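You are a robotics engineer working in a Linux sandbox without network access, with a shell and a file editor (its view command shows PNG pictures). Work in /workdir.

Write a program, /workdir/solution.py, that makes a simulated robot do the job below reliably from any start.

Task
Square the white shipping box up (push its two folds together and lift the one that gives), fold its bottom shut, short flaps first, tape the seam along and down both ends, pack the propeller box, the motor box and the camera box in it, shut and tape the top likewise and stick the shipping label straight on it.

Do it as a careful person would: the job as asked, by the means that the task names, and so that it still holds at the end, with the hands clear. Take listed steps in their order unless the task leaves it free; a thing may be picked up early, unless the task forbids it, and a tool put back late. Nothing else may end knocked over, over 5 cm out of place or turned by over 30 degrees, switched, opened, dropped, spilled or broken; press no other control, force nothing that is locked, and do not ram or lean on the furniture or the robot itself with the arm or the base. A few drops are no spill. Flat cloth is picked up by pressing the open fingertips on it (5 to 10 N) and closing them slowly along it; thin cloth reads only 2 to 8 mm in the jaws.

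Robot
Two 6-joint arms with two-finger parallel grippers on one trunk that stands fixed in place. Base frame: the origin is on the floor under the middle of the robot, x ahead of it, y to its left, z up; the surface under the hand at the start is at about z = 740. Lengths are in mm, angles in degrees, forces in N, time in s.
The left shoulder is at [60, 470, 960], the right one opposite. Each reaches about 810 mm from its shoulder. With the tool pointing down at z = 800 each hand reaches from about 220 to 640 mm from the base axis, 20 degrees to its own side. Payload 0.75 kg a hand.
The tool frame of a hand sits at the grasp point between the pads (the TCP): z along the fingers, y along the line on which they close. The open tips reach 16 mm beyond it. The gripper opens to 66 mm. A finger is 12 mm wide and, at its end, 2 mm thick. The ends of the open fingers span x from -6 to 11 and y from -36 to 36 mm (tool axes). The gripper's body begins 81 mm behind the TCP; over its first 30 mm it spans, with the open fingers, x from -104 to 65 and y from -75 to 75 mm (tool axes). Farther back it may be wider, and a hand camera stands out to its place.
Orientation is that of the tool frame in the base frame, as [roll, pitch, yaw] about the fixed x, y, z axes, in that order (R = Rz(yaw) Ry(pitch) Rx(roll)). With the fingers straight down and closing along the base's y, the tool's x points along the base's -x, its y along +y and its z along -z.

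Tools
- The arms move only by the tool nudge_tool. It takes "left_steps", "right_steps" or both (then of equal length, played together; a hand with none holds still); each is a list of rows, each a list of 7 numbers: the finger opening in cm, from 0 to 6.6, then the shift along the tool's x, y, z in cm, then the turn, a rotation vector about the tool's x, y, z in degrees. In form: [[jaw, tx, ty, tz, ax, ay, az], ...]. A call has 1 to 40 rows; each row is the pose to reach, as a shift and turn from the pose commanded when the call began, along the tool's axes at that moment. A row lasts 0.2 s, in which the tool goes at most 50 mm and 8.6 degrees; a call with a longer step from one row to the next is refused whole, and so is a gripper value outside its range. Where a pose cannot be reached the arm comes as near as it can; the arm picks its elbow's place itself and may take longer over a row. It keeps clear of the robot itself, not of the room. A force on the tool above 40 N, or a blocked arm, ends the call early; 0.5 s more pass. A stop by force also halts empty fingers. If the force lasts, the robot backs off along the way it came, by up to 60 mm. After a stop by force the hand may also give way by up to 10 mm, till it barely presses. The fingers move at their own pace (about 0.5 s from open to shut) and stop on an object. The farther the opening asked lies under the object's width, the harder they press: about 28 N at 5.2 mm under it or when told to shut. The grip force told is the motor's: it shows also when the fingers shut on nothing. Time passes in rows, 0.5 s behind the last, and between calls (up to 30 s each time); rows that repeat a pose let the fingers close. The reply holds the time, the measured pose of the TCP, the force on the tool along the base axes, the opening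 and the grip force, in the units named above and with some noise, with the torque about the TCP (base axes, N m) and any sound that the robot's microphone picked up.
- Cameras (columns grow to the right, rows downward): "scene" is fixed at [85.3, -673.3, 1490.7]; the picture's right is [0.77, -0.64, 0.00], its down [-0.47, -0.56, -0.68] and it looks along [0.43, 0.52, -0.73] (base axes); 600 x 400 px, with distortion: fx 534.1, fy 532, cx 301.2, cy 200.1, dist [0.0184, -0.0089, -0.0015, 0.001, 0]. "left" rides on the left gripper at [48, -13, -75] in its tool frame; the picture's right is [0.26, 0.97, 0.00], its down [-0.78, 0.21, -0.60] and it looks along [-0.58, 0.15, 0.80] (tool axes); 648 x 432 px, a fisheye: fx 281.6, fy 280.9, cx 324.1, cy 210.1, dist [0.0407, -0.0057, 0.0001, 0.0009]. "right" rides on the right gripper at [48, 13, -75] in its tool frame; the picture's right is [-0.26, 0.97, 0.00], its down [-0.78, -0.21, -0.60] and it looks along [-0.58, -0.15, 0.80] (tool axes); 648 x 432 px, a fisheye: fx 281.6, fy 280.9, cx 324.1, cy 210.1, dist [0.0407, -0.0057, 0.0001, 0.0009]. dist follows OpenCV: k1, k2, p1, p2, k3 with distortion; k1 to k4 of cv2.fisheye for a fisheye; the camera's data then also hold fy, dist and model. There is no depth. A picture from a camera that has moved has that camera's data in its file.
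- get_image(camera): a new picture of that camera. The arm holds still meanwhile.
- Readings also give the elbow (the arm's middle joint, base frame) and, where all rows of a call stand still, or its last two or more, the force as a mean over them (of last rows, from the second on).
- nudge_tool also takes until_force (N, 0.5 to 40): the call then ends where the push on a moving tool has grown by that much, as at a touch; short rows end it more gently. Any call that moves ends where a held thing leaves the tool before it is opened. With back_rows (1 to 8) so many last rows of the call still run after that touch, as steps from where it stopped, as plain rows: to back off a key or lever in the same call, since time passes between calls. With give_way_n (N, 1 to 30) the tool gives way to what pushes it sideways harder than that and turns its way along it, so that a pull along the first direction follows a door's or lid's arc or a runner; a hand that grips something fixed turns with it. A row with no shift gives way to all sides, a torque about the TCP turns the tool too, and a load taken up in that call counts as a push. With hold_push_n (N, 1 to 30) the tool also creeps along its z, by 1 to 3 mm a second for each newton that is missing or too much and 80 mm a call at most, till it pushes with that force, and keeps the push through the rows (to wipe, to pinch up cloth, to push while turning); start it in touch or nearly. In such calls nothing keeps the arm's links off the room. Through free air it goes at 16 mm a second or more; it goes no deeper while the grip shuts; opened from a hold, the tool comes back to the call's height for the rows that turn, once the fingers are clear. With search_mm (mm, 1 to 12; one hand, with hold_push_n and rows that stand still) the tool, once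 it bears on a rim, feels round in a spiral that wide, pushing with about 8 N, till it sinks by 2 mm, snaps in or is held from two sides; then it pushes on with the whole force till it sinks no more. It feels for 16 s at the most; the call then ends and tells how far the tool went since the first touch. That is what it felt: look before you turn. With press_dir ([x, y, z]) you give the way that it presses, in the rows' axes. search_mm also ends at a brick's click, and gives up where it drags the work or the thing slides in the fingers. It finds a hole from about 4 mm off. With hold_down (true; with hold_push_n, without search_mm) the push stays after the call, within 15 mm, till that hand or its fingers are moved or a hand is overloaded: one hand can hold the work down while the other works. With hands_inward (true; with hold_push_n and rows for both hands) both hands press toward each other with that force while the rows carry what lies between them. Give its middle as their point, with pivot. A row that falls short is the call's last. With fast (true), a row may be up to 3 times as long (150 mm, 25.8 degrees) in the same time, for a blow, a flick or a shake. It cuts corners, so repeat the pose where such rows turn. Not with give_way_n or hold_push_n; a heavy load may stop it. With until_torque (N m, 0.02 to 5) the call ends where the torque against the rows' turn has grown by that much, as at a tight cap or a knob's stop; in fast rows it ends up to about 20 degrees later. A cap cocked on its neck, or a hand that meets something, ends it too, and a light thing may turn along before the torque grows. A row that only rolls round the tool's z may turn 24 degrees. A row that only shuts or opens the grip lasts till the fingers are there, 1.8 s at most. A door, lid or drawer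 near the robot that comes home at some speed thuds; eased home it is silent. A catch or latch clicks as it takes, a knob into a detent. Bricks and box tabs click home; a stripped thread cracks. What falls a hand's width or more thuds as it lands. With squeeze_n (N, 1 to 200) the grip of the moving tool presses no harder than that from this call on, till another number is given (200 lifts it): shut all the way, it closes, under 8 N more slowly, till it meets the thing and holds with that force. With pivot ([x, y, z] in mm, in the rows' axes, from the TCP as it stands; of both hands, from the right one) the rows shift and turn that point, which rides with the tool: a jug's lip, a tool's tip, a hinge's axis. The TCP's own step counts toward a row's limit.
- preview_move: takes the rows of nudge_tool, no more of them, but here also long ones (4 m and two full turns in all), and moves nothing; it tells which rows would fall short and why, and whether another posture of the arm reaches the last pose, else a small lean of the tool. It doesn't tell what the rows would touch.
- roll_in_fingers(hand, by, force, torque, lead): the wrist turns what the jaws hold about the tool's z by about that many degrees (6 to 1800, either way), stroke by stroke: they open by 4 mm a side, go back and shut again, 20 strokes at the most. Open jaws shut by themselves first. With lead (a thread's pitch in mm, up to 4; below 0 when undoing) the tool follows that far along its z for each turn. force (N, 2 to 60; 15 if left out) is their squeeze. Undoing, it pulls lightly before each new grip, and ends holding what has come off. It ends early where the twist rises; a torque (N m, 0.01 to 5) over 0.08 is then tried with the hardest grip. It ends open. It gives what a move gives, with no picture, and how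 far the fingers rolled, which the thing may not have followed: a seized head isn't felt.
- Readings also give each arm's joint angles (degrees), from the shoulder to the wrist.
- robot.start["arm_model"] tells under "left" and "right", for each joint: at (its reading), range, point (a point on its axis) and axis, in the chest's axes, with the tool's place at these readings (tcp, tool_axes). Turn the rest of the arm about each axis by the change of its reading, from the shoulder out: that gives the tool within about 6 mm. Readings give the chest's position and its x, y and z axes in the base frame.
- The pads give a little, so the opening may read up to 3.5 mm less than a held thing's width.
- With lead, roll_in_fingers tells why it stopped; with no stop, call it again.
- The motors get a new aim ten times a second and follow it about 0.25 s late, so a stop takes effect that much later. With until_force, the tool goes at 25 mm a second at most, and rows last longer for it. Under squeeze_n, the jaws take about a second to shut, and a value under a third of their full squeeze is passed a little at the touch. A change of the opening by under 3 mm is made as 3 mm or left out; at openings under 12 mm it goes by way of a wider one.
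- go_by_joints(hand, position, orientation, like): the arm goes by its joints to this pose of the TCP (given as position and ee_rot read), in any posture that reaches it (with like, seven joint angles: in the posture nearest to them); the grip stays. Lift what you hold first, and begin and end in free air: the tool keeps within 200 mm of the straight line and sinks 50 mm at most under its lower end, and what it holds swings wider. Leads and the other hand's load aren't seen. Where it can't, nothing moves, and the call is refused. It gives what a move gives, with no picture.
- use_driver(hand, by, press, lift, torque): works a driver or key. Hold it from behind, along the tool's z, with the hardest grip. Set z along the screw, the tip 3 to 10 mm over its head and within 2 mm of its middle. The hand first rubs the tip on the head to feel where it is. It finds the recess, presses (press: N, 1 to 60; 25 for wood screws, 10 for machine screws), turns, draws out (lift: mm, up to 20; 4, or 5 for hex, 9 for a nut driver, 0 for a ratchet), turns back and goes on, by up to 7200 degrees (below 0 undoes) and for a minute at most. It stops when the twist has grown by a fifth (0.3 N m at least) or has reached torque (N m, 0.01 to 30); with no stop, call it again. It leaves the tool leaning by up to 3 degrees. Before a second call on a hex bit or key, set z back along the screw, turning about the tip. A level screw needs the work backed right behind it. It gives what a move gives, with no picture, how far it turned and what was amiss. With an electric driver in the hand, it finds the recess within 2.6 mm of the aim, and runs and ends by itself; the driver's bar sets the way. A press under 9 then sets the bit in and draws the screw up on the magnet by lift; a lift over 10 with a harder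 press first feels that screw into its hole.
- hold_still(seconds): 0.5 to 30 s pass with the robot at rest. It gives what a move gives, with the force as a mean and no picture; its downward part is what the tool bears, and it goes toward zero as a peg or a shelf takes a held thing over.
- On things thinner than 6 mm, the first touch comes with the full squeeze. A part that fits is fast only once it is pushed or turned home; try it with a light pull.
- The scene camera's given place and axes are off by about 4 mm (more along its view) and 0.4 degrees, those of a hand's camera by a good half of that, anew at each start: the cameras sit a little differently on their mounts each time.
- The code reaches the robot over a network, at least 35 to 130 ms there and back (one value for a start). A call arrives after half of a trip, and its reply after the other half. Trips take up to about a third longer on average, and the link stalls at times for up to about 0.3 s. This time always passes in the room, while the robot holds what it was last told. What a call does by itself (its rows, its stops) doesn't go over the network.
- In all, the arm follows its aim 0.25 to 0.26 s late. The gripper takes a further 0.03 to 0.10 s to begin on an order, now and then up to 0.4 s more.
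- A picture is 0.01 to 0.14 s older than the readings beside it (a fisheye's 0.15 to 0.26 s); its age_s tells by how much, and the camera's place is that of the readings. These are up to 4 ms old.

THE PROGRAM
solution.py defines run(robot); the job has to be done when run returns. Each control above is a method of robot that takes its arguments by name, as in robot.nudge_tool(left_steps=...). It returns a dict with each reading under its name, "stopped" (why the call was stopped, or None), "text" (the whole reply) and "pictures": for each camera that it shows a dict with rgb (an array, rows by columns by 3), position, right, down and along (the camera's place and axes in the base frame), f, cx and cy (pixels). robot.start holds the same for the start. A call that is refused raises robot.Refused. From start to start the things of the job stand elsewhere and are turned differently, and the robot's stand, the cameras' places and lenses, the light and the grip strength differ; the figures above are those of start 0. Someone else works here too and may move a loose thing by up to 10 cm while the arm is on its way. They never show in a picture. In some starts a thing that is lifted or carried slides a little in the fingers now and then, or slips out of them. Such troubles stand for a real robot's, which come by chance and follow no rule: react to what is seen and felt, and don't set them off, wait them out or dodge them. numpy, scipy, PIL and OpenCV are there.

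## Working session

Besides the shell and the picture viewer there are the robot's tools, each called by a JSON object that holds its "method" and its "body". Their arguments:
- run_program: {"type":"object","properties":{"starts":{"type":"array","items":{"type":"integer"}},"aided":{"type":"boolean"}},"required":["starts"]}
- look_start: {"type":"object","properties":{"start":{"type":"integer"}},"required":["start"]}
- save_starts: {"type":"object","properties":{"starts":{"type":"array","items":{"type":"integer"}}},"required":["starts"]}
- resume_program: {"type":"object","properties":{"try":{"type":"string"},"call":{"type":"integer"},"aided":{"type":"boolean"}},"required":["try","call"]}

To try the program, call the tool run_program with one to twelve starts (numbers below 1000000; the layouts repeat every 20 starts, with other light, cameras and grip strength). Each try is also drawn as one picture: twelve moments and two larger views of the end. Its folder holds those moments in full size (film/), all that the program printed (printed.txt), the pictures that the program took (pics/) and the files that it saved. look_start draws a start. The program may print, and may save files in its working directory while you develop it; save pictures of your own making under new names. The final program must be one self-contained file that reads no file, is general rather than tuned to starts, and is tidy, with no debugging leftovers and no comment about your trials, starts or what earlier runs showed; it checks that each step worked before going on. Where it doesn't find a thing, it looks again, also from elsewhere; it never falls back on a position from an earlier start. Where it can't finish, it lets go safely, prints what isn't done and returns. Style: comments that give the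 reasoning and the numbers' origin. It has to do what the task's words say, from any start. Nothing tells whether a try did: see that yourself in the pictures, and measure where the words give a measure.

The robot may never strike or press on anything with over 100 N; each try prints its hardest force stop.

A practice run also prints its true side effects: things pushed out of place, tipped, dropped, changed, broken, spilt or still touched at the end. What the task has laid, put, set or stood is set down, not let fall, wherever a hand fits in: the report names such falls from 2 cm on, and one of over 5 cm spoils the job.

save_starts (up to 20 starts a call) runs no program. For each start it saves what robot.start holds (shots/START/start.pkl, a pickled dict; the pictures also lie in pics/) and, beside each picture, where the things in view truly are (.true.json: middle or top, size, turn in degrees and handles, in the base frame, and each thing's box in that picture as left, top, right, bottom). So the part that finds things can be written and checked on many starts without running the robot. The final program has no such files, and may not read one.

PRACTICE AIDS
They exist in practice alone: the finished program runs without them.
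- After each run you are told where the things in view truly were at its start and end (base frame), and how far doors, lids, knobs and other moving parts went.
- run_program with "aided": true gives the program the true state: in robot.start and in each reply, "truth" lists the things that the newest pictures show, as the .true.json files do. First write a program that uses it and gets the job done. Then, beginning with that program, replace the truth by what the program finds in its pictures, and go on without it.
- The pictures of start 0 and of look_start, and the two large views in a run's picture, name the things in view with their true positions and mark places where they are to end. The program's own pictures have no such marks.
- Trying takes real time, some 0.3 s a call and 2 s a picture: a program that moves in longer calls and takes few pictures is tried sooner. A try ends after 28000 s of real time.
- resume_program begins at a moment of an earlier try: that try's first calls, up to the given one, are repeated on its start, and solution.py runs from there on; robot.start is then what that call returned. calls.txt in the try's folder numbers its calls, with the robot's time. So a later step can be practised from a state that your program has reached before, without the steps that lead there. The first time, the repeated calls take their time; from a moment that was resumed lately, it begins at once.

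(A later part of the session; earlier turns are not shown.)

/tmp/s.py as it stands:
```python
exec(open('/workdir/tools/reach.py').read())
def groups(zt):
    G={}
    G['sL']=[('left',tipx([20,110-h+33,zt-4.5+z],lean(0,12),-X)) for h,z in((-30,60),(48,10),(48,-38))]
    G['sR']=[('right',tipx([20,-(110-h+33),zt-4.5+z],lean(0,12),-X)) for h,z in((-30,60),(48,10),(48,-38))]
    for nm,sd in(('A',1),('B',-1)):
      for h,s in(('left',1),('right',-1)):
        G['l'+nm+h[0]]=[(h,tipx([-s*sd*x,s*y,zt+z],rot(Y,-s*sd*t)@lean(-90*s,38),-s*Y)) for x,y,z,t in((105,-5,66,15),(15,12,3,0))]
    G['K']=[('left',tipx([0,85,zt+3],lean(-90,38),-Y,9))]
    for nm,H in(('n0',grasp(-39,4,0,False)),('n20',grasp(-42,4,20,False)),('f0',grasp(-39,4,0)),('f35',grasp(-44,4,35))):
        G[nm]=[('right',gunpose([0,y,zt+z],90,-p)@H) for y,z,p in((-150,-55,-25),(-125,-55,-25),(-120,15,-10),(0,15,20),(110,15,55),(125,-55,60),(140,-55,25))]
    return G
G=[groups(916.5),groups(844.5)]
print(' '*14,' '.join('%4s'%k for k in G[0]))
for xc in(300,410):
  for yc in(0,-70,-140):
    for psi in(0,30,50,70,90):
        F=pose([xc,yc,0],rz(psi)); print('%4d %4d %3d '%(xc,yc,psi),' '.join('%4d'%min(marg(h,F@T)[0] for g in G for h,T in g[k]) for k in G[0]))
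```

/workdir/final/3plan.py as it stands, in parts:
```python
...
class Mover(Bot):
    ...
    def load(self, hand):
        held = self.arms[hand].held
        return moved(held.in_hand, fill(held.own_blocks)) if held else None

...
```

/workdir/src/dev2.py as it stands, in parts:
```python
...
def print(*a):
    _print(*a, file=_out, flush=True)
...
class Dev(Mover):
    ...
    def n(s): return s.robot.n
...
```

```bash
cd /workdir; for f in e12 e13 e15 e17 e35; do echo "#### $f"; cat src/$f.py; done
```

```text
#### e12
def pusher(side, kind, t):
    """-> f(p): tool pose with the leading tip corner at p; corner's height when the tip is on the table; jaw; corner in tool"""
    z = lean(-90*side, t); s = np.sin(np.radians(t))
    if kind == 'x': R = axes_zx(z, side*Y); c = vec(-2, 0, 16); h = 11*s; jaw = 66
    else:
        R = axes_zx(z, -X); sg = np.sign(R[:, 1] @ (-side*Y))
        if kind == 'w': c = vec(3.5, 2*sg, 16); h = 4*s; jaw = 0
        if kind == 'p': c = vec(3.5, -33*sg, 16); h = 2*s; jaw = 66
    return (lambda p: pose(np.asarray(p, float) - R @ c, R)), h, jaw, c
def run(robot):
    b = Dev(robot, state=('022_start10', 33)); lastk = None
    cases = [(('x', l, 0), ('x', r, 0)) for r in (14, 21, 28) for l in (14, 21, 28)] + [(('w', l, 0), ('x', r, 0)) for l in (30, 38) for r in (14, 21, 28)] + [(('p', 14, dz), ('x', r, 0)) for dz in (0, 743) for r in (14, 21, 28)]
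    for (kl, tl, zl), (kr, tr, zr) in cases:
        b.look('scene'); t = b.truth; c0 = np.array(t['box inside']['top'], float); Rb = rz(t['box inside']['yaw']+90); c0[2] = 0
        A = c0 + Rb @ [44.5, 110, 0]; u = -Rb[:, 1]; C = A + 370*u
        L, hl, b.left.jaw, cl = pusher(1, kl, tl); Rr, hr, b.right.jaw, cr = pusher(-1, kr, tr)
        z1 = zl or 739+hl; z2 = zr or 739+hr
        if lastk != (kl, kr): b.travel('right', Rr(C+14*u+790*Z)); b.travel('left', L(A-14*u+790*Z))
        lastk = (kl, kr)
        b.move(left=[L(A-12*u+760*Z), L(A-12*u+(z1+5)*Z)], right=[Rr(C+12*u+760*Z), Rr(C+12*u+(z2+5)*Z)], step=10); b.settle('left', 'right', tolerance=1.5, tries=2)
        A = A + z1*Z; C = C + z2*Z
        b.move(left=[L(A-12*u), L(A)], right=[Rr(C+12*u), Rr(C)], step=3, keep_trim=True)
        out = ''
        for lift in (0, 20, 60):
            C2 = A + u*np.sqrt(370**2-lift**2); C2[2] = C[2]+lift; d = unit(C2-A)
            ok = b.move(left=[L(A)]*3, right=[Rr(C2)]*3, step=5, keep_trim=True, push={'left': 27*d, 'right': -27*d})
            a, c = apply(b.left.pose, cl), apply(b.right.pose, cr); b.look('scene')
            out += '| %.0f %.0f d%.0f F%.0f A%s ' % (a[2], c[2], np.linalg.norm(a-c), b.reply['right_force'][1], ang(b))
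            if not ok or (ang(b) or 0) > 5: break
        print(b.n, kl, tl, zl, kr, tr, zr, out)
        b.move(left=[L(A+Z), L(A-14*u+3*Z)], right=[Rr(C+3*Z+4*u), Rr(C+14*u+3*Z)], step=5, keep_trim=True)
        b.look('scene')
        if (ang(b) or 0) > 2.5:
            b.move(right=[Rr(C+14*u+80*Z), Rr(C-150*u+80*Z), Rr(C-150*u+6*Z), Rr(C-150*u+80*Z), Rr(C+14*u+80*Z)], step=15); b.look('scene'); print('flattened', ang(b))
#### e13
def run(robot):
    b = Dev(robot, state=('022_start10', 33)); b.right.jaw = 66
    sn = lambda t: 11*np.sin(np.radians(t))
    L = lambda y, dz, t: tipx([383, y, 740+dz], lean(-90, t), Y, 9)
    Rr = lambda y, z, t=28: tipx([383, y, z], lean(90, t), -Y, -2)
    yl = -70; yr = -440
    b.travel('right', Rr(yr-14, 790)); b.travel('left', L(yl+24, 45, 17))
    b.move(left=L(yl+22, 5, 17), right=Rr(yr-12, 750), step=10); b.settle('left', 'right', tolerance=1.5, tries=2)
    b.move(left=[L(yl+22, -1, 17), L(yl+10.5, -1, 17)], right=[Rr(yr-12, 744), Rr(yr, 744)], step=3, keep_trim=True)
    P = {'left': -16*Y, 'right': 16*Y}
    b.move(left=[L(yl+10.5, -1, 17)]*3, right=[Rr(yr, 744)]*3, keep_trim=True, push=P); b.say('left'); b.say('right')
    def arc(th):
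        r = np.interp(th, [0, 30, 60], [150, 148, 140]); a = np.radians(th)
        return Rr(yl-220 - r*np.cos(a) - 3.5*np.sin(a), 744 + r*np.sin(a))
    def left(th):
        t = np.interp(th, [20, 70], [17, 45]); return L(yl+11*np.cos(np.radians(t)) + 3*np.sin(np.radians(th)), -1, t)
    def sweep(a, c, **kw):
        th = np.linspace(a, c, int(abs(c-a)/4)+2)[1:]; b.move(left=[left(max(t, top)) for t in th], right=[arc(t) for t in th], keep_trim=True, **kw)
    top = 0
    sweep(0, 10, push=P); b.box('10'); sweep(10, 40); b.box('40'); sweep(40, 80); b.box('80'); top = 80
    sweep(80, 10); b.box('rest'); sweep(10, 80); b.box('80'); b.robot.hold_still(seconds=30); b.robot.hold_still(seconds=30); b.box('80'); sweep(80, 10); b.box('rest'); b.robot.hold_still(seconds=30); b.box('rest')
    sweep(10, 92); b.box('92'); sweep(92, 10); b.box('rest'); sweep(10, 104); b.box('104'); b.say('left'); b.say('right'); sweep(104, 10); b.box('rest'); b.mark()
    b.save()
#### e15
def run(robot):
    b = Dev(robot, state=('025_start10', 64))
    b.move(left=shifted(b.left.goal, [0, 60, 80]), right=shifted(b.right.goal, [0, -20, 120])); b.things['box'] = [block([383, -241, 790], 0, [250, 345, 100])]
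    b.travel('left', view('left', [300, 200, 980], [380, -200, 860]))
    def low(p, t, jaw=66, depth=35):   # lower pad point 'depth' from its tip at p
        R = axes_zx(lean(0, t), -Y); s = np.sign(R[2, 1]); return pose(np.asarray(p, float) - R @ [3.5, -s*jaw/2, 16-depth], R)
    y = -241
    edge = lambda be, xf=508.5, y=-241, h=91: vec(xf, y, 740) + ry(be) @ [-251, 0, h]
    b.travel('right', low(edge(0)+[-40, 0, 24], 45, depth=28)); b.move(right=[low(edge(0)+[-8, 0, -8], 45, depth=28)], step=6); b.box('under', 'left')
    b.move(right=[low(edge(be), 45+be/3, depth=28) for be in range(0, 26, 3)], step=6); b.box('scooped', 'left')
    G = lambda be, xf=508.5, y=-241, dz=0: shifted(low(edge(be, xf, y, 93), 90-be, 0, 28), dz*Z)
    b.right.jaw = 0; b.move(right=G(32), step=25, wait=3); b.say('right'); b.box('pinched', 'left')
    b.move(right=G(32, dz=25), step=8); b.box('air', 'left')
    b.move(right=[G(32+58*s, 508.5-203*s, -241+161*s, 25) for s in np.linspace(0, 1, 8)[1:]], step=12); b.box('up', 'left')
    b.move(right=G(90, 305.5, -80, -1), step=5); b.box('down', 'left')
    b.grip(right=40); b.move(right=shifted(b.right.goal, [0, 0, 60])); b.box('free', 'left'); standing(b, 'left'); b.mark(); b.save()
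#### e17
def run(robot):
    b = Dev(robot, state=('029_start10', 109))
    F, th = frame(b)
    def P(side, th, z=962):
        d = rz(th) @ -Y; n = side * rz(90) @ d
        return F @ pose(side*110*Y + 1.75*n + z*Z, axes_zx(-Z, -d))
    def sweep(a, c, z=974):
        T = np.linspace(a, c, int(abs(c-a)/5)+2)[1:]; b.move(left=[P(1, t, z) for t in T], right=[P(-1, t, z) for t in T])
    b.move(left=P(1, th), right=P(-1, th), step=12); b.grip(0, 0); b.move(left=P(1, th, 974), right=P(-1, th, 974), step=6)
    F = pose([350, -85, 0])
    sweep(th, 135); b.box('top'); sweep(135, 90); b.move(left=P(1, 90), right=P(-1, 90), step=4); b.grip(50, 50); b.box('free')
    b.move(left=P(1, 90, 1030), right=P(-1, 90, 1030)); F, th = frame(b); b.mark('square'); b.grip(0, 0)
    def S(side, a, r=45, off=5.5):
        a_ = np.radians(a); t = np.interp(a, [0, 90, 140], [32, 15, 12])
        p = vec(0, side*(110 - r*np.sin(a_) + off*np.cos(a_)), 912 + r*np.cos(a_) + off*np.sin(a_))
        return F @ tipx(p, lean(-90*side, t), -X)
    b.move(left=[shifted(S(1, 0), [0, 10, 50]), shifted(S(1, 0), [0, 10, 0])], right=[shifted(S(-1, 0), [0, -10, 50]), shifted(S(-1, 0), [0, -10, 0])])
    a0 = 0
    for top in (90, 125, 140):
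        A = np.arange(a0, top+1, 5); b.move(left=[S(1, a) for a in A], right=[S(-1, a) for a in A]); b.box(top)
        print('clear', b.clearance('left', b.left.q, None, ['box']))
        a0 = top-60; A = np.arange(top, a0-1, -10); b.move(left=[S(1, a) for a in A], right=[S(-1, a) for a in A]); b.box('rest')
    b.move(left=shifted(b.left.goal, [0, 20, 90]), right=shifted(b.right.goal, [0, -20, 90])); F, th = frame(b); b.mark('short'); b.save()
#### e35
def run(robot):
    b = Dev(robot, state=('050_start10', 290)); F0 = pose([338, -52, 0], rz(48)); boxblocks(b, F0, 921); F = pose([330, -15, 0], rz(48))
    if DRY: b.look = lambda *a: None; b.truth = {'box inside': dict(top=[330, -15, 0], yaw=138)}
    carry(b, F0, F); F = upright(b); boxblocks(b, F, 921); b.mark('carried')
    flare(b, F); F = upright(b); b.things['box'] = [(F @ pose([0, 0, 830]), vec(120, 115, 90))]; b.mark('flared')
    b.travel('right', down([330, -330, 1000], 0))
    for name, a in (('propeller box', (-1, (0, -40), 38, 10)), ('motor box', (1, (41, 24), 0, 3)), ('camera box', (-1, (-32, 24), 8, 3))):
        pack(b, F, name, 'left', *a); F = upright(b); b.mark(name)
    b.save()
```

```bash
cd /workdir; for f in e38 e39 e40 e41; do echo "#### $f"; cat src/$f.py; done; cat tools/sv.py
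```

```text
#### e38
def run(robot):
    b = Dev(robot, state=('052_start10', 464)); F = pose([332, -22, 0], rz(46.5)); zt = 844.5; H0 = grasp(-44, 4, 35); holdgun(b, H0); boxblocks(b, F, zt+4.5)
    b.things['room'][2] = block([-260, 0, 1300], 0, [150, 200, 1000]); R = F[:3, :3]
    def G(y, z, pitch, x=0): return F @ gunpose([x, y, zt+z], 90, -pitch) @ H0
    def go(y, z, pitch, f, step=5, **kw):
        b.move(right=G(y, z, pitch), step=step, turn=3, push={'right': R @ vec(0, *f)}, keep_trim=True, **kw)
        N = inv(F) @ b.right.pose @ inv(H0); print(b.n, (y, z), 'grip', N[:3, 3]-[0, 0, zt], near(b, 'right'))
    b.move(left=shifted(b.left.goal, [0, 0, 25]), step=8); b.left.jaw = 30
    K2 = lambda z: F @ tipx([62, -10, zt+z], lean(180, 48), X, -2)
    b.travel('left', K2(40)); b.move(left=K2(3.5), step=8, push={'left': -20*Z})
    go(106, 14, 52, (3, -6), 6); go(124, 12, 55, (3, -4), 4); go(136, 3, 55, (2, -2), 4); go(134, -7, 55, (0, 0), 4); b.look()
    go(124, -7, 55, (-6, 0), 3); go(124, -25, 55, (-6, -3)); b.look(); go(124, -53, 55, (-6, -3)); b.look(); b.mark('down')
    go(137, -45, 55, (0, 0)); go(140, 10, 45, (0, 0), 8); go(140, 70, 30, (0, 0), 10); go(140, 110, 20, (0, 0), 10); b.look()
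    b.move(left=shifted(b.left.goal, [0, 0, 60]), step=12); put_gun(b, H0); b.look(); b.mark('taped')
    F1 = pose([355, -150, 0], rz(45)); slide(b, F, F1); boxblocks(b, F1, 849); b.mark('moved')
    b.left.jaw = 24; P = tipx([472, 85, 815], lean(0, 72), -Y); b.travel('left', shifted(P, -35*P[:3, 2])); b.settle('left'); b.look('left')
    b.move(left=P, step=5, keep_trim=True); b.settle('left'); lab(b, 'at', 'left'); b.mark('at label'); b.grip(left=0); lab(b, 'pinched', 'left')
    for d in ((0, 0, 12), (3, 0, 30), (10, 0, 55), (20, 0, 85), (20, 0, 130)):
        b.move(left=shifted(P, d), step=4, keep_trim=True); lab(b, d, 'left'); b.look()
    b.mark('label'); b.save()
#### e39
def run(robot):
    b = Dev(robot, state=('054_start10', 536)); F = pose([420, -100.6, 0], rz(43)); top = 848.0; boxblocks(b, F, 849); b.things['room'][2] = block([-260, 0, 1300], 0, [150, 200, 1000])
    b.held['left'] = np.array([[0, 10, 50, 38], [0, 20, 85, 38]])
    def L(y, z, t): return F @ tipx([32, y, top+z], lean(-90, 90-t), -X)
    def Rr(y, z): return F @ tipx([32, y, top+z], lean(90, 25), -Y)
    def tell(tag):
        b.look(); t = b.truth.get('shipping label'); print(b.n, tag, t and (apply(inv(F), t['centre']), t['yaw'], t['tilt'], t['foot_top_z']), 'tip', apply(inv(F) @ b.left.pose, [3.5, 0, 16]), b.truth.get('box', {}).get('centre'))
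    b.travel('left', L(22, 100, 20), without=['box']); b.settle('left'); tell('above'); b.look('left')
    b.right.jaw = 50; b.right.tip = vec(3.5, 0, 16); b.travel('right', Rr(-95, 50)); b.look('right')
    for a in (36, 30, 22, 14, 7, 2):
        b.move(left=L(-57+100*np.cos(np.radians(a)), 100*np.sin(np.radians(a)), np.interp(a, [2, 36], [31, 20])), step=4, keep_trim=True); b.settle('left'); tell(a)
    b.look('right'); b.mark('laid')
    b.move(right=Rr(-20, 25), step=10); b.move(right=Rr(-20, -1), step=4, push={'right': -8*Z}); tell('pressed'); b.look('right')
    b.left.jaw = 12; b.move(left=[L(43+3, 2+5, 31)]*4, keep_trim=True); tell('open'); b.look('right')
    for y in (55, 70, 95): b.move(left=L(y, 8, 31), step=3, keep_trim=True); tell(y); b.look('right')
    b.move(left=L(120, 60, 31)); b.move(right=Rr(-20, 15), step=6); tell('free'); b.look('right')
    for y in (-48, 10, 30, 50):
        b.move(right=Rr(y, 15), step=10); b.move(right=Rr(y, -1), step=4, push={'right': -8*Z}); b.move(right=Rr(y, 15), step=6); tell(y)
    b.move(right=Rr(-100, 60)); b.look('right'); b.look('left'); tell('end'); b.save()
#### e40
def run(robot):
    F = pose([332, -22, 0], rz(46.5)); zt = 843; b, G, rep = tapesetup(robot, ('052_start10', 464), F, zt); H0 = grasp(-44, 4, 35)
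    b.things['room'][2] = block([-260, 0, 1300], 0, [150, 200, 1000]); R = F[:3, :3]
    def go(y, z, pitch, f, step=5, **kw):
        b.move(right=G(y, z, pitch), step=step, turn=3, push={'right': R @ vec(0, *f)}, keep_trim=True, **kw)
        print(b.n, (y, z), 'F', R.T @ b.reply['right_force'], near(b, 'right'))
        if not DRY: rep('')
    b.move(left=shifted(b.left.goal, [0, 0, 25]), step=8); b.left.jaw = 30
    K2 = lambda z: F @ tipx([62, -10, zt+z], lean(180, 48), X, -2)
    b.travel('left', K2(40)); b.move(left=K2(3.5), step=8, push={'left': -20*Z})
    go(90, 13, 52, (2, -7), 6); go(104, 13, 55, (2, -7), 3); go(112, 12, 55, (2, -7), 2); go(120, 9, 55, (1, -7), 2); go(126, 3, 55, (0, -6), 2); go(127, -3, 55, (-2, -4), 2)
    go(124, -8, 55, (-7, -2), 2); go(124, -28, 55, (-7, -3), 4); go(124, -53, 55, (-7, -3), 4); b.mark('down')
    go(134, -53, 55, (0, 0)); go(134, -43, 55, (0, 0), 2); go(134, -20, 55, (0, 0), 3); go(134, 30, 45, (0, 0), 5); go(134, 70, 30, (0, 0), 8); go(134, 110, 20, (0, 0), 10); b.look(); b.save()
#### e41
SURVEY = {
    "left": [(-16, 21, 112, -89, 81, -38), (-21, 12, 104, -67, 60, -105), (-54, 38, 56, -2, 91, -95), (-67, 38, 65, 17, 87, 7),
             (-39, 43, 50, -41, 91, 40), (-84, 55, 46, 63, 96, 125), (-90, 25, 86, 65, 40, 146), (-91, 8, 116, 69, 64, 90),
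             (-54, -6, 131, -18, 19, 87)],
    "right": [(-24, -22, 135, 34, 90, -54), (-23, -17, 144, 62, 49, 104), (-5, 16, 114, 60, 84, 70), (60, 48, 41, 5, 80, 136),
              (61, 10, 109, -10, 34, 12), (68, -26, 152, -66, 36, -10), (45, 34, 74, -9, 111, -49), (70, 50, 52, -45, 113, -135), (97, 22, 104, -67, 78, -118)]}
HOME = {'left': down([300, 300, 1040], 0, -20), 'right': down([360, -500, 1040], 0, -15)}
def run(robot):
    b = Dev(robot, cal={h: [0]*9 for h in HANDS}); b.things = {'room': b.things['room']}; b.things['room'][2] = block([-260, 0, 1300], 0, [150, 200, 1000])
    b.things['x'] = [block([500, 0, 780], 0, [700, 1600, 100])]+[(f, h*[1, 3, 1]) for f, h in leaflet_blocks(pose([590, -150, 740]))]
    def look(c):
        b.look(c); b.log[-1]['opening'] = {h: a.opening for h, a in b.arms.items()}; b.log[-1]['told'] = {h: a.told for h, a in b.arms.items()}
    st = {k: v for k, v in robot.start.items() if k != 'pictures'}; st['pictures'] = {c: {k: v for k, v in p.items() if k != 'rgb'} for c, p in robot.start['pictures'].items()}
    pickle.dump(st, open('start.pkl', 'wb'))
    for h in HANDS: b.travel(h, HOME[h], step=45, turn=8); look(h)
    look('scene')
    for h, extra in (('left', down([370, 130, 1050])), ('right', down([370, -200, 1060]))):
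        b.travel(h, extra, step=45, turn=8); look(h)
        for q in SURVEY[h]: b.travel(h, fk(h, q), step=45, turn=8); look(h)
        b.travel(h, HOME[h], step=45, turn=8)
    b.save()
import sys,json,pickle,glob,os
for m in ('geo','bot','plan','see','things'): exec(open('/workdir/src/%s.py'%m).read())
np.set_printoptions(suppress=True,linewidth=200,precision=2)
def armballs(h,q,opening):
    T,points,_=chain(h,q);local=hand_balls(opening);al=np.linspace(0,1,7)[:,None]
    links=np.vstack([points[1]+al[2:]*(points[2]-points[1]),points[2]+al[1:]*(points[3]-points[2])])
    return np.vstack([np.column_stack([apply(T,local[:,:3]),local[:,3]]),np.column_stack([links,np.full(len(links),36)])])
def load(run,spread=None,model=None):
    L=pickle.load(open(run+'/log.pkl','rb'));st=pickle.load(open(run+'/start.pkl','rb'));fs=sorted(glob.glob(run+'/pics/*.png'))[3:]
    err={h:Unknown(spread or [1,1,1,3,3,3,4,4,3,.3,.3],0 if spread else [0]*9+[.1,.4]) for h in HANDS};eye={c:Unknown([2,2,3.5]+[.25]*3) for c in HANDS};eye['scene']=Unknown([4,4,6,.4,.4,.4])
    mount={h:inv(pose(st[h+'_position'],Rotation.from_euler('xyz',st[h+'_ee_rot'],degrees=True).as_matrix()))@told_pose(st['pictures'][h]) for h in HANDS}
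    shots=[];truth={}
    model=model or (lambda c,q,v: pose(SHOULDER[c]+v[6:9],rotv([v[9],v[10],0]))@shifted(fk(c,q+v[:6]),-SHOULDER[c]))
    for e,f in zip(L,fs):
        p=dict(e['pic']);p['rgb']=cv2.imread(f)[:,:,::-1].copy();c=e['cam'];truth.update(e['truth'])
        B=np.vstack([armballs(h,e['q'][h],e['opening'][h]) for h in HANDS])
        if c=='scene': s=Shot(p,lambda T=told_pose(p):T@nudged(eye['scene'].value),[eye[c]],B)
        else:
            q=ik(c,told_pose(p)@inv(mount[c]));s=Shot(p,lambda c=c,q=q:model(c,q,err[c].value)@mount[c]@nudged(eye[c].value),[err[c],eye[c]],B);s.q=q
        s.cam=c;shots.append(s)
    return shots,err,eye,truth
PAL=np.array([[0,110,0],[255,255,255],[255,255,0],[255,0,0],[0,0,255],[255,140,0],[90,90,90],[0,0,0]],np.uint8)
def grid(ims,cols):
    h=max(i.shape[0] for i in ims);w=max(i.shape[1] for i in ims);W=np.zeros((h*((len(ims)+cols-1)//cols),w*cols,3),np.uint8)
    for k,i in enumerate(ims): W[k//cols*h:k//cols*h+i.shape[0],k%cols*w:k%cols*w+i.shape[1]]=i
    return W
def draw(shots,things,others=(),cols=3,sc=1,reach=3,mask=False):
    ims=[]
    for s in shots:
        v=s.rgb.copy()
        if mask: v=(v*.5+PAL[s.kind]*.5).astype(np.uint8)
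        v=cv2.resize(v,None,fx=sc,fy=sc)
        for t,(k,P,n,o) in edge_matches(s,things,others,reach).items():
            for p,r in zip(s.pixels(P),o): cv2.circle(v,tuple(((p+.5)*sc-.5).round().astype(int).tolist()),1,(255,0,255) if abs(r)<1 else (0,255,255) if abs(r)<99 else (255,0,0),-1)
        ims.append(v)
    cv2.imwrite('/workdir/v/a.png',grid(ims,cols)[:,:,::-1])
def survey(shots,err,eye):
    goods=[small_box('propeller box',(140,44,30),YELLOW),small_box('motor box',(52,52,40),RED),small_box('camera box',(70,48,34),BLUE)]
    U=[*err.values(),*eye.values()];rough_fit(shots,goods,U)
    box,gun,lab=Box(),tape_gun(),shipping_label();sc=[]
    for g in goods: sc.append(seek(shots,g,(160,640),(-150,420),g.turns))
    sc.append(seek(shots,box,(220,560),(-300,20),np.arange(-45,46,3)));sc.append(seek(shots,gun,(280,640),(-680,-350),gun.turns));sc.append(seek(shots,lab,(360,720),(-50,330),lab.turns))
    lf=leaflet();sc.append(seek(shots,lf,(560,900),(-400,50),lf.turns,6));things=goods+[box,gun,lab];fit(shots,things,[lf],also=U);fit(shots,[lf],things,reaches=(25,18,12,8,5,3));things.append(lf);return things,np.array(sc)
RUNS=sorted(glob.glob('/workdir/runs/05[78]_start*'))
if __name__=='__main__':
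  for run in [r for r in RUNS if r[-2:] in sys.argv[1:] or len(sys.argv)<2]:
    t0=time.time();shots,err,eye,truth=load(run);t1=time.time();things,sc=survey(shots,err,eye)
    out=[]
    for t,n,per,off in zip(things,('propeller box','motor box','camera box','box','blue tape gun','shipping label','leaflet'),(180,90,180,360,360,360,360),(0,0,0,90,0,90,90)):
        x=truth.get(n,dict(centre=[0,0],yaw=0));out.append('%5.1f %5.1f %5.1f m%.2f'%(*(t.where.value[:2]-x['centre'][:2]),wrap(t.where.value[2]-x['yaw']-off,per),t.met))
    print(run[-2:],' |'.join(out),sc,'%.0f %.0fs'%(t1-t0,time.time()-t1))
    if len(sys.argv)==2: print({h:u.value for h,u in err.items()},{h:u.value for h,u in eye.items()});draw([shots[k] for k in (2,5,6,13,15,17)],things,mask=True)
```

View /workdir/start0/pics/000_scene.png

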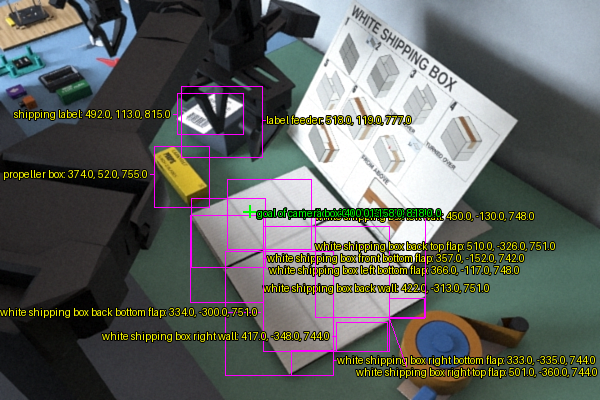

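```bash
cd /workdir; cat tools/lay.py | head -60; python3 -c "
import pickle,numpy as np
np.set_printoptions(precision=0,suppress=True,linewidth=200)
L=pickle.load(open('v/layouts.pkl','rb'))
for k,v in L.items(): print(k,' '.join('%s %s'%(n[:4],np.round(w)) for n,w in v.items() if n!='err'))
"; ls runs | tail -30; cat tools/pr.sh tools/mont.py tools/dry.py
```

```text
__name__='x';exec(open('/workdir/tools/sv.py').read())
out={};ims=[]
for run in RUNS:
    shots,err,eye,truth=load(run);things,sc=survey(shots,err,eye);out[int(run[-2:])]={t.name:t.where.value.copy() for t in things};out[int(run[-2:])]['err']={h:u.value for h,u in err.items()}
    xs,ys=np.arange(900,100,-3.),np.arange(520,-760,-3.);gx,gy=np.meshgrid(xs,ys,indexing='ij');P=np.column_stack([gx.ravel(),gy.ravel(),np.full(gx.size,742)]);S=[]
    for s in shots:
        p=s.pixels(P).reshape(*gx.shape,2).astype(np.float32);v=cv2.remap(s.rgb,p[...,0],p[...,1],1).astype(float);v[s.kind_at(p)==UNSEEN]=np.nan;S.append(v)
    im=np.nan_to_num(np.nanmedian(S,0)).astype(np.uint8);c=lambda p:(int((520-p[1])/3),int((900-p[0])/3))
    for t in things:
        for corners,_ in t.solids(): cv2.polylines(im,[cv2.convexHull(np.array([c(p) for p in corners]))],True,(255,0,255))
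    for x in (185,300,400,500): cv2.line(im,c((x,520)),c((x,-760)),(0,0,0) if x>200 else (255,0,0))
    cv2.line(im,c((100,0)),c((900,0)),(0,0,0));cv2.putText(im,run[-2:],(5,20),0,.7,(255,0,0),2);ims.append(im)
pickle.dump(out,open('/workdir/v/layouts.pkl','wb'));cv2.imwrite('v/a.png',grid(ims,4)[:,:,::-1])
20 prop [373.  53.  86.] moto [262. 162. -44.] came [235.  -8.  80.] ship [ 443. -164.   -8.    2.] tape [ 429. -530.    6.] labe [491. 114.  12.] leaf [ 681. -192.  -10.]
21 prop [335. 129. -83.] moto [253.  25. -79.] came [229. 172.  70.] ship [ 342. -147.   29.    2.] tape [ 385. -485.   14.] labe [500. 107.  -6.] leaf [ 730. -313.   -0.]
22 prop [375.  84. -83.] moto [252.  98. -87.] came [311. 216.  26.] ship [ 321. -124.   -4.    2.] tape [ 347. -553.   17.] labe [482. 140.   5.] leaf [ 606. -173.   -5.]
23 prop [361.  82. -74.] moto [231. 116. -82.] came [258. 277. -62.] ship [ 303. -138.    4.    3.] tape [ 435. -496.    3.] labe [483.  39. -24.] leaf [ 725. -138.    3.]
24 prop [443.  -5.  89.] moto [321. -33. -28.] came [379. 149.  -2.] ship [ 434. -218.   11.    2.] tape [ 561. -544.   -3.] labe [525.  38.  10.] leaf [ 843. -245.    2.]
25 prop [295. 386.  27.] moto [390. 274. -20.] came [293. 176.   3.] ship [355. -43. -14.   2.] tape [ 395. -417.   -7.] labe [506. 242.  35.] leaf [643. -87.  14.]
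26 prop [343.  56. -88.] moto [505. -33. -50.] came [242.  70.  24.] ship [ 333. -179.   -0.    3.] tape [ 369. -563.   11.] labe [465.  86.  -0.] leaf [ 725. -245.   -0.]
27 prop [426. 213.  77.] moto [343.  78. -19.] came [474.  33. -88.] ship [ 454. -160.   -4.    2.] tape [ 556. -577.   -3.] labe [572.  67.  13.] leaf [ 825. -178.  -11.]
28 prop [345.  83.  86.] moto [262. -58. -88.] came [424. 232. -53.] ship [ 492. -123.  -32.    2.] tape [ 416. -507.   23.] labe [555. 187.  35.] leaf [ 771. -197.   -4.]
29 prop [367.  86.  20.] moto [561.  15. -65.] came [345. 234.  -2.] ship [ 368. -139.    6.    2.] tape [ 436. -505.   13.] labe [558. 166. -12.] leaf [ 777. -192.  -10.]
30 prop [393.  53. -88.] moto [300.   4. -86.] came [285. 124. -41.] ship [ 382. -182.   -0.    2.] tape [ 417. -566.   11.] labe [515.  82.  -0.] leaf [ 772. -249.   -0.]
31 prop [472. 112.  -1.] moto [463. 290. -21.] came [369. 240.  75.] ship [385. -72.  -3.   3.] tape [ 552. -450.    3.] labe [558. 244. -12.] leaf [839. -90.  -3.]
32 prop [338.  58. -86.] moto [244.  -5. -15.] came [245. 122.  77.] ship [ 423. -160.  -12.    2.] tape [ 408. -559.    3.] labe [431. 174. -15.] leaf [ 714. -311.    3.]
33 prop [447.  55. -88.] moto [372.  26. -44.] came [369. 190.  -6.] ship [ 436. -180.   -0.    2.] tape [ 472. -564.   11.] labe [569.  85.  -0.] leaf [ 827. -245.   -0.]
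34 prop [443. 190. -86.] moto [371. 144. -12.] came [352. 237. -54.] ship [ 432. -135.  -19.    2.] tape [ 486. -510.   -3.] labe [584. 159. -11.] leaf [ 763. -179.   -1.]
35 prop [343.  52.  32.] moto [371. 254.  -9.] came [270. 220. -22.] ship [ 359. -175.    6.    2.] tape [ 489. -484.    7.] labe [513. 153.  21.] leaf [ 701. -152.    5.]
36 prop [313. 209.  20.] moto [361.  53. -63.] came [241.  89.  64.] ship [ 265. -129.    6.    2.] tape [ 367. -598.    6.] labe [534.  67. -14.] leaf [ 672. -303.    3.]
37 prop [468.  98. -77.] moto [343.  86. -83.] came [448. 238.  53.] ship [ 423. -124.   -4.    2.] tape [ 454. -498.   11.] labe [558. 134.   4.] leaf [770. -65.   1.]
38 prop [340. -42.  22.] moto [219. -28. -80.] came [367. 143.  17.] ship [ 329. -226.  -17.    2.] tape [ 435. -587.    1.] labe [492.  70.  35.] leaf [ 667. -272.  -13.]
39 prop [524.  60.  62.] moto [364.  -1. -48.] came [382. 173. -96.] ship [ 486. -226.    8.    2.] tape [ 527. -585.   29.] labe [633. 108.   8.] leaf [ 811. -201.   18.]
048_start10
049_start10
050_start10
051_start10
052_start10
053_start10
054_start10
055_start10
056_start10
057_start20
057_start21
057_start22
057_start23
057_start24
057_start25
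057_start26
057_start27
057_start28
057_start29
057_start30
057_start31
058_start32
058_start33
058_start34
058_start35
058_start36
058_start37
058_start38
058_start39
059_start10
#!/bin/bash
# latest run's print, compact
R=$(ls -d /workdir/runs/*_start* | tail -1); cut -c1-${1:-230} $R/out.txt
import sys
from PIL import Image, ImageDraw
# usage: mont.py out cols scale file[:x0,y0,x1,y1][@r] ...
out,cols,sc=sys.argv[1],int(sys.argv[2]),float(sys.argv[3])
ims=[]
for a in sys.argv[4:]:
    rot=a.endswith('@r');a=a[:-2] if rot else a
    f,_,c=a.partition(':');im=Image.open(f).convert('RGB')
    if c: im=im.crop(tuple(map(int,c.split(','))))
    if rot: im=im.rotate(180)
    im=im.resize((int(im.width*sc),int(im.height*sc)),Image.LANCZOS)
    ImageDraw.Draw(im).text((3,3),f.split('/')[-1],fill=(255,255,0));ims.append(im)
w=max(i.width for i in ims);h=max(i.height for i in ims)
W=Image.new('RGB',(w*cols,h*((len(ims)+cols-1)//cols)))
for k,i in enumerate(ims): W.paste(i,((k%cols)*w,(k//cols)*h))
W.save(out)
# dry run of solution.py on a perfect robot: prints WARNs and joint ranges.  usage: dry.py [run dir with log.pkl for truth]
import sys,pickle,os,glob,json,numpy as np
os.makedirs('/tmp/dry',exist_ok=True); os.chdir('/tmp/dry')
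G={}; exec(open('/workdir/solution.py').read(),G); globals().update({k:G[k] for k in 'fk ik MIRROR HANDS Rotation'.split()})
start=pickle.load(open('/workdir/shots/10/start.pkl','rb'))
truth=[]
for f in glob.glob('/workdir/shots/10/pics/*.true.json'):
    j=json.load(open(f)); truth+= j if isinstance(j,list) else j.get('things',[])
if len(sys.argv)>1:
    t={}
    for e in pickle.load(open('/workdir/'+sys.argv[1]+'/log.pkl','rb')):
        if len(sys.argv)<3 or e['n']<=int(sys.argv[2]): t.update(e['truth'])
    truth+=list(t.values())
class Fake:
    class Refused(Exception): pass
    def __init__(s): s.start=start
    def get_image(s,camera): return dict(pictures=start['pictures'],truth=truth)
    def __getattr__(s,k): return lambda **kw: dict(start,stopped=None,text='')
G['Bot'].read=(lambda old: lambda s,r: old(s,r) if not hasattr(s,'reply') else None)(G['Bot'].read)
G['Bot'].settle=lambda *a,**k: None
old=G['Bot'].follow; R={h:[] for h in HANDS}
def follow(s,rows,**kw):
    r=old(s,rows,**kw)
    for h,q in rows.items(): a=s.arms[h]; a.q=q[-1]; a.told=fk(h,a.q); R[h]+=list(q)
    return r
G['Bot'].follow=follow
G['print']=G['print']; G['Dev'].say=lambda s,h,tag='': G['print'](s.n,tag,h[0],s.arms[h].q.round()) if os.environ.get('V') else None
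G['Dev'].box=lambda s,*a,**k: s.look()
G['DRY']=True; G['run'](Fake())
print(''.join(l for l in open('out.txt') if l.startswith('WARN') or os.environ.get('V'))[:1500])
for h in HANDS:
    if R[h]: print(h,np.min(R[h],0).round(),np.max(R[h],0).round())
```

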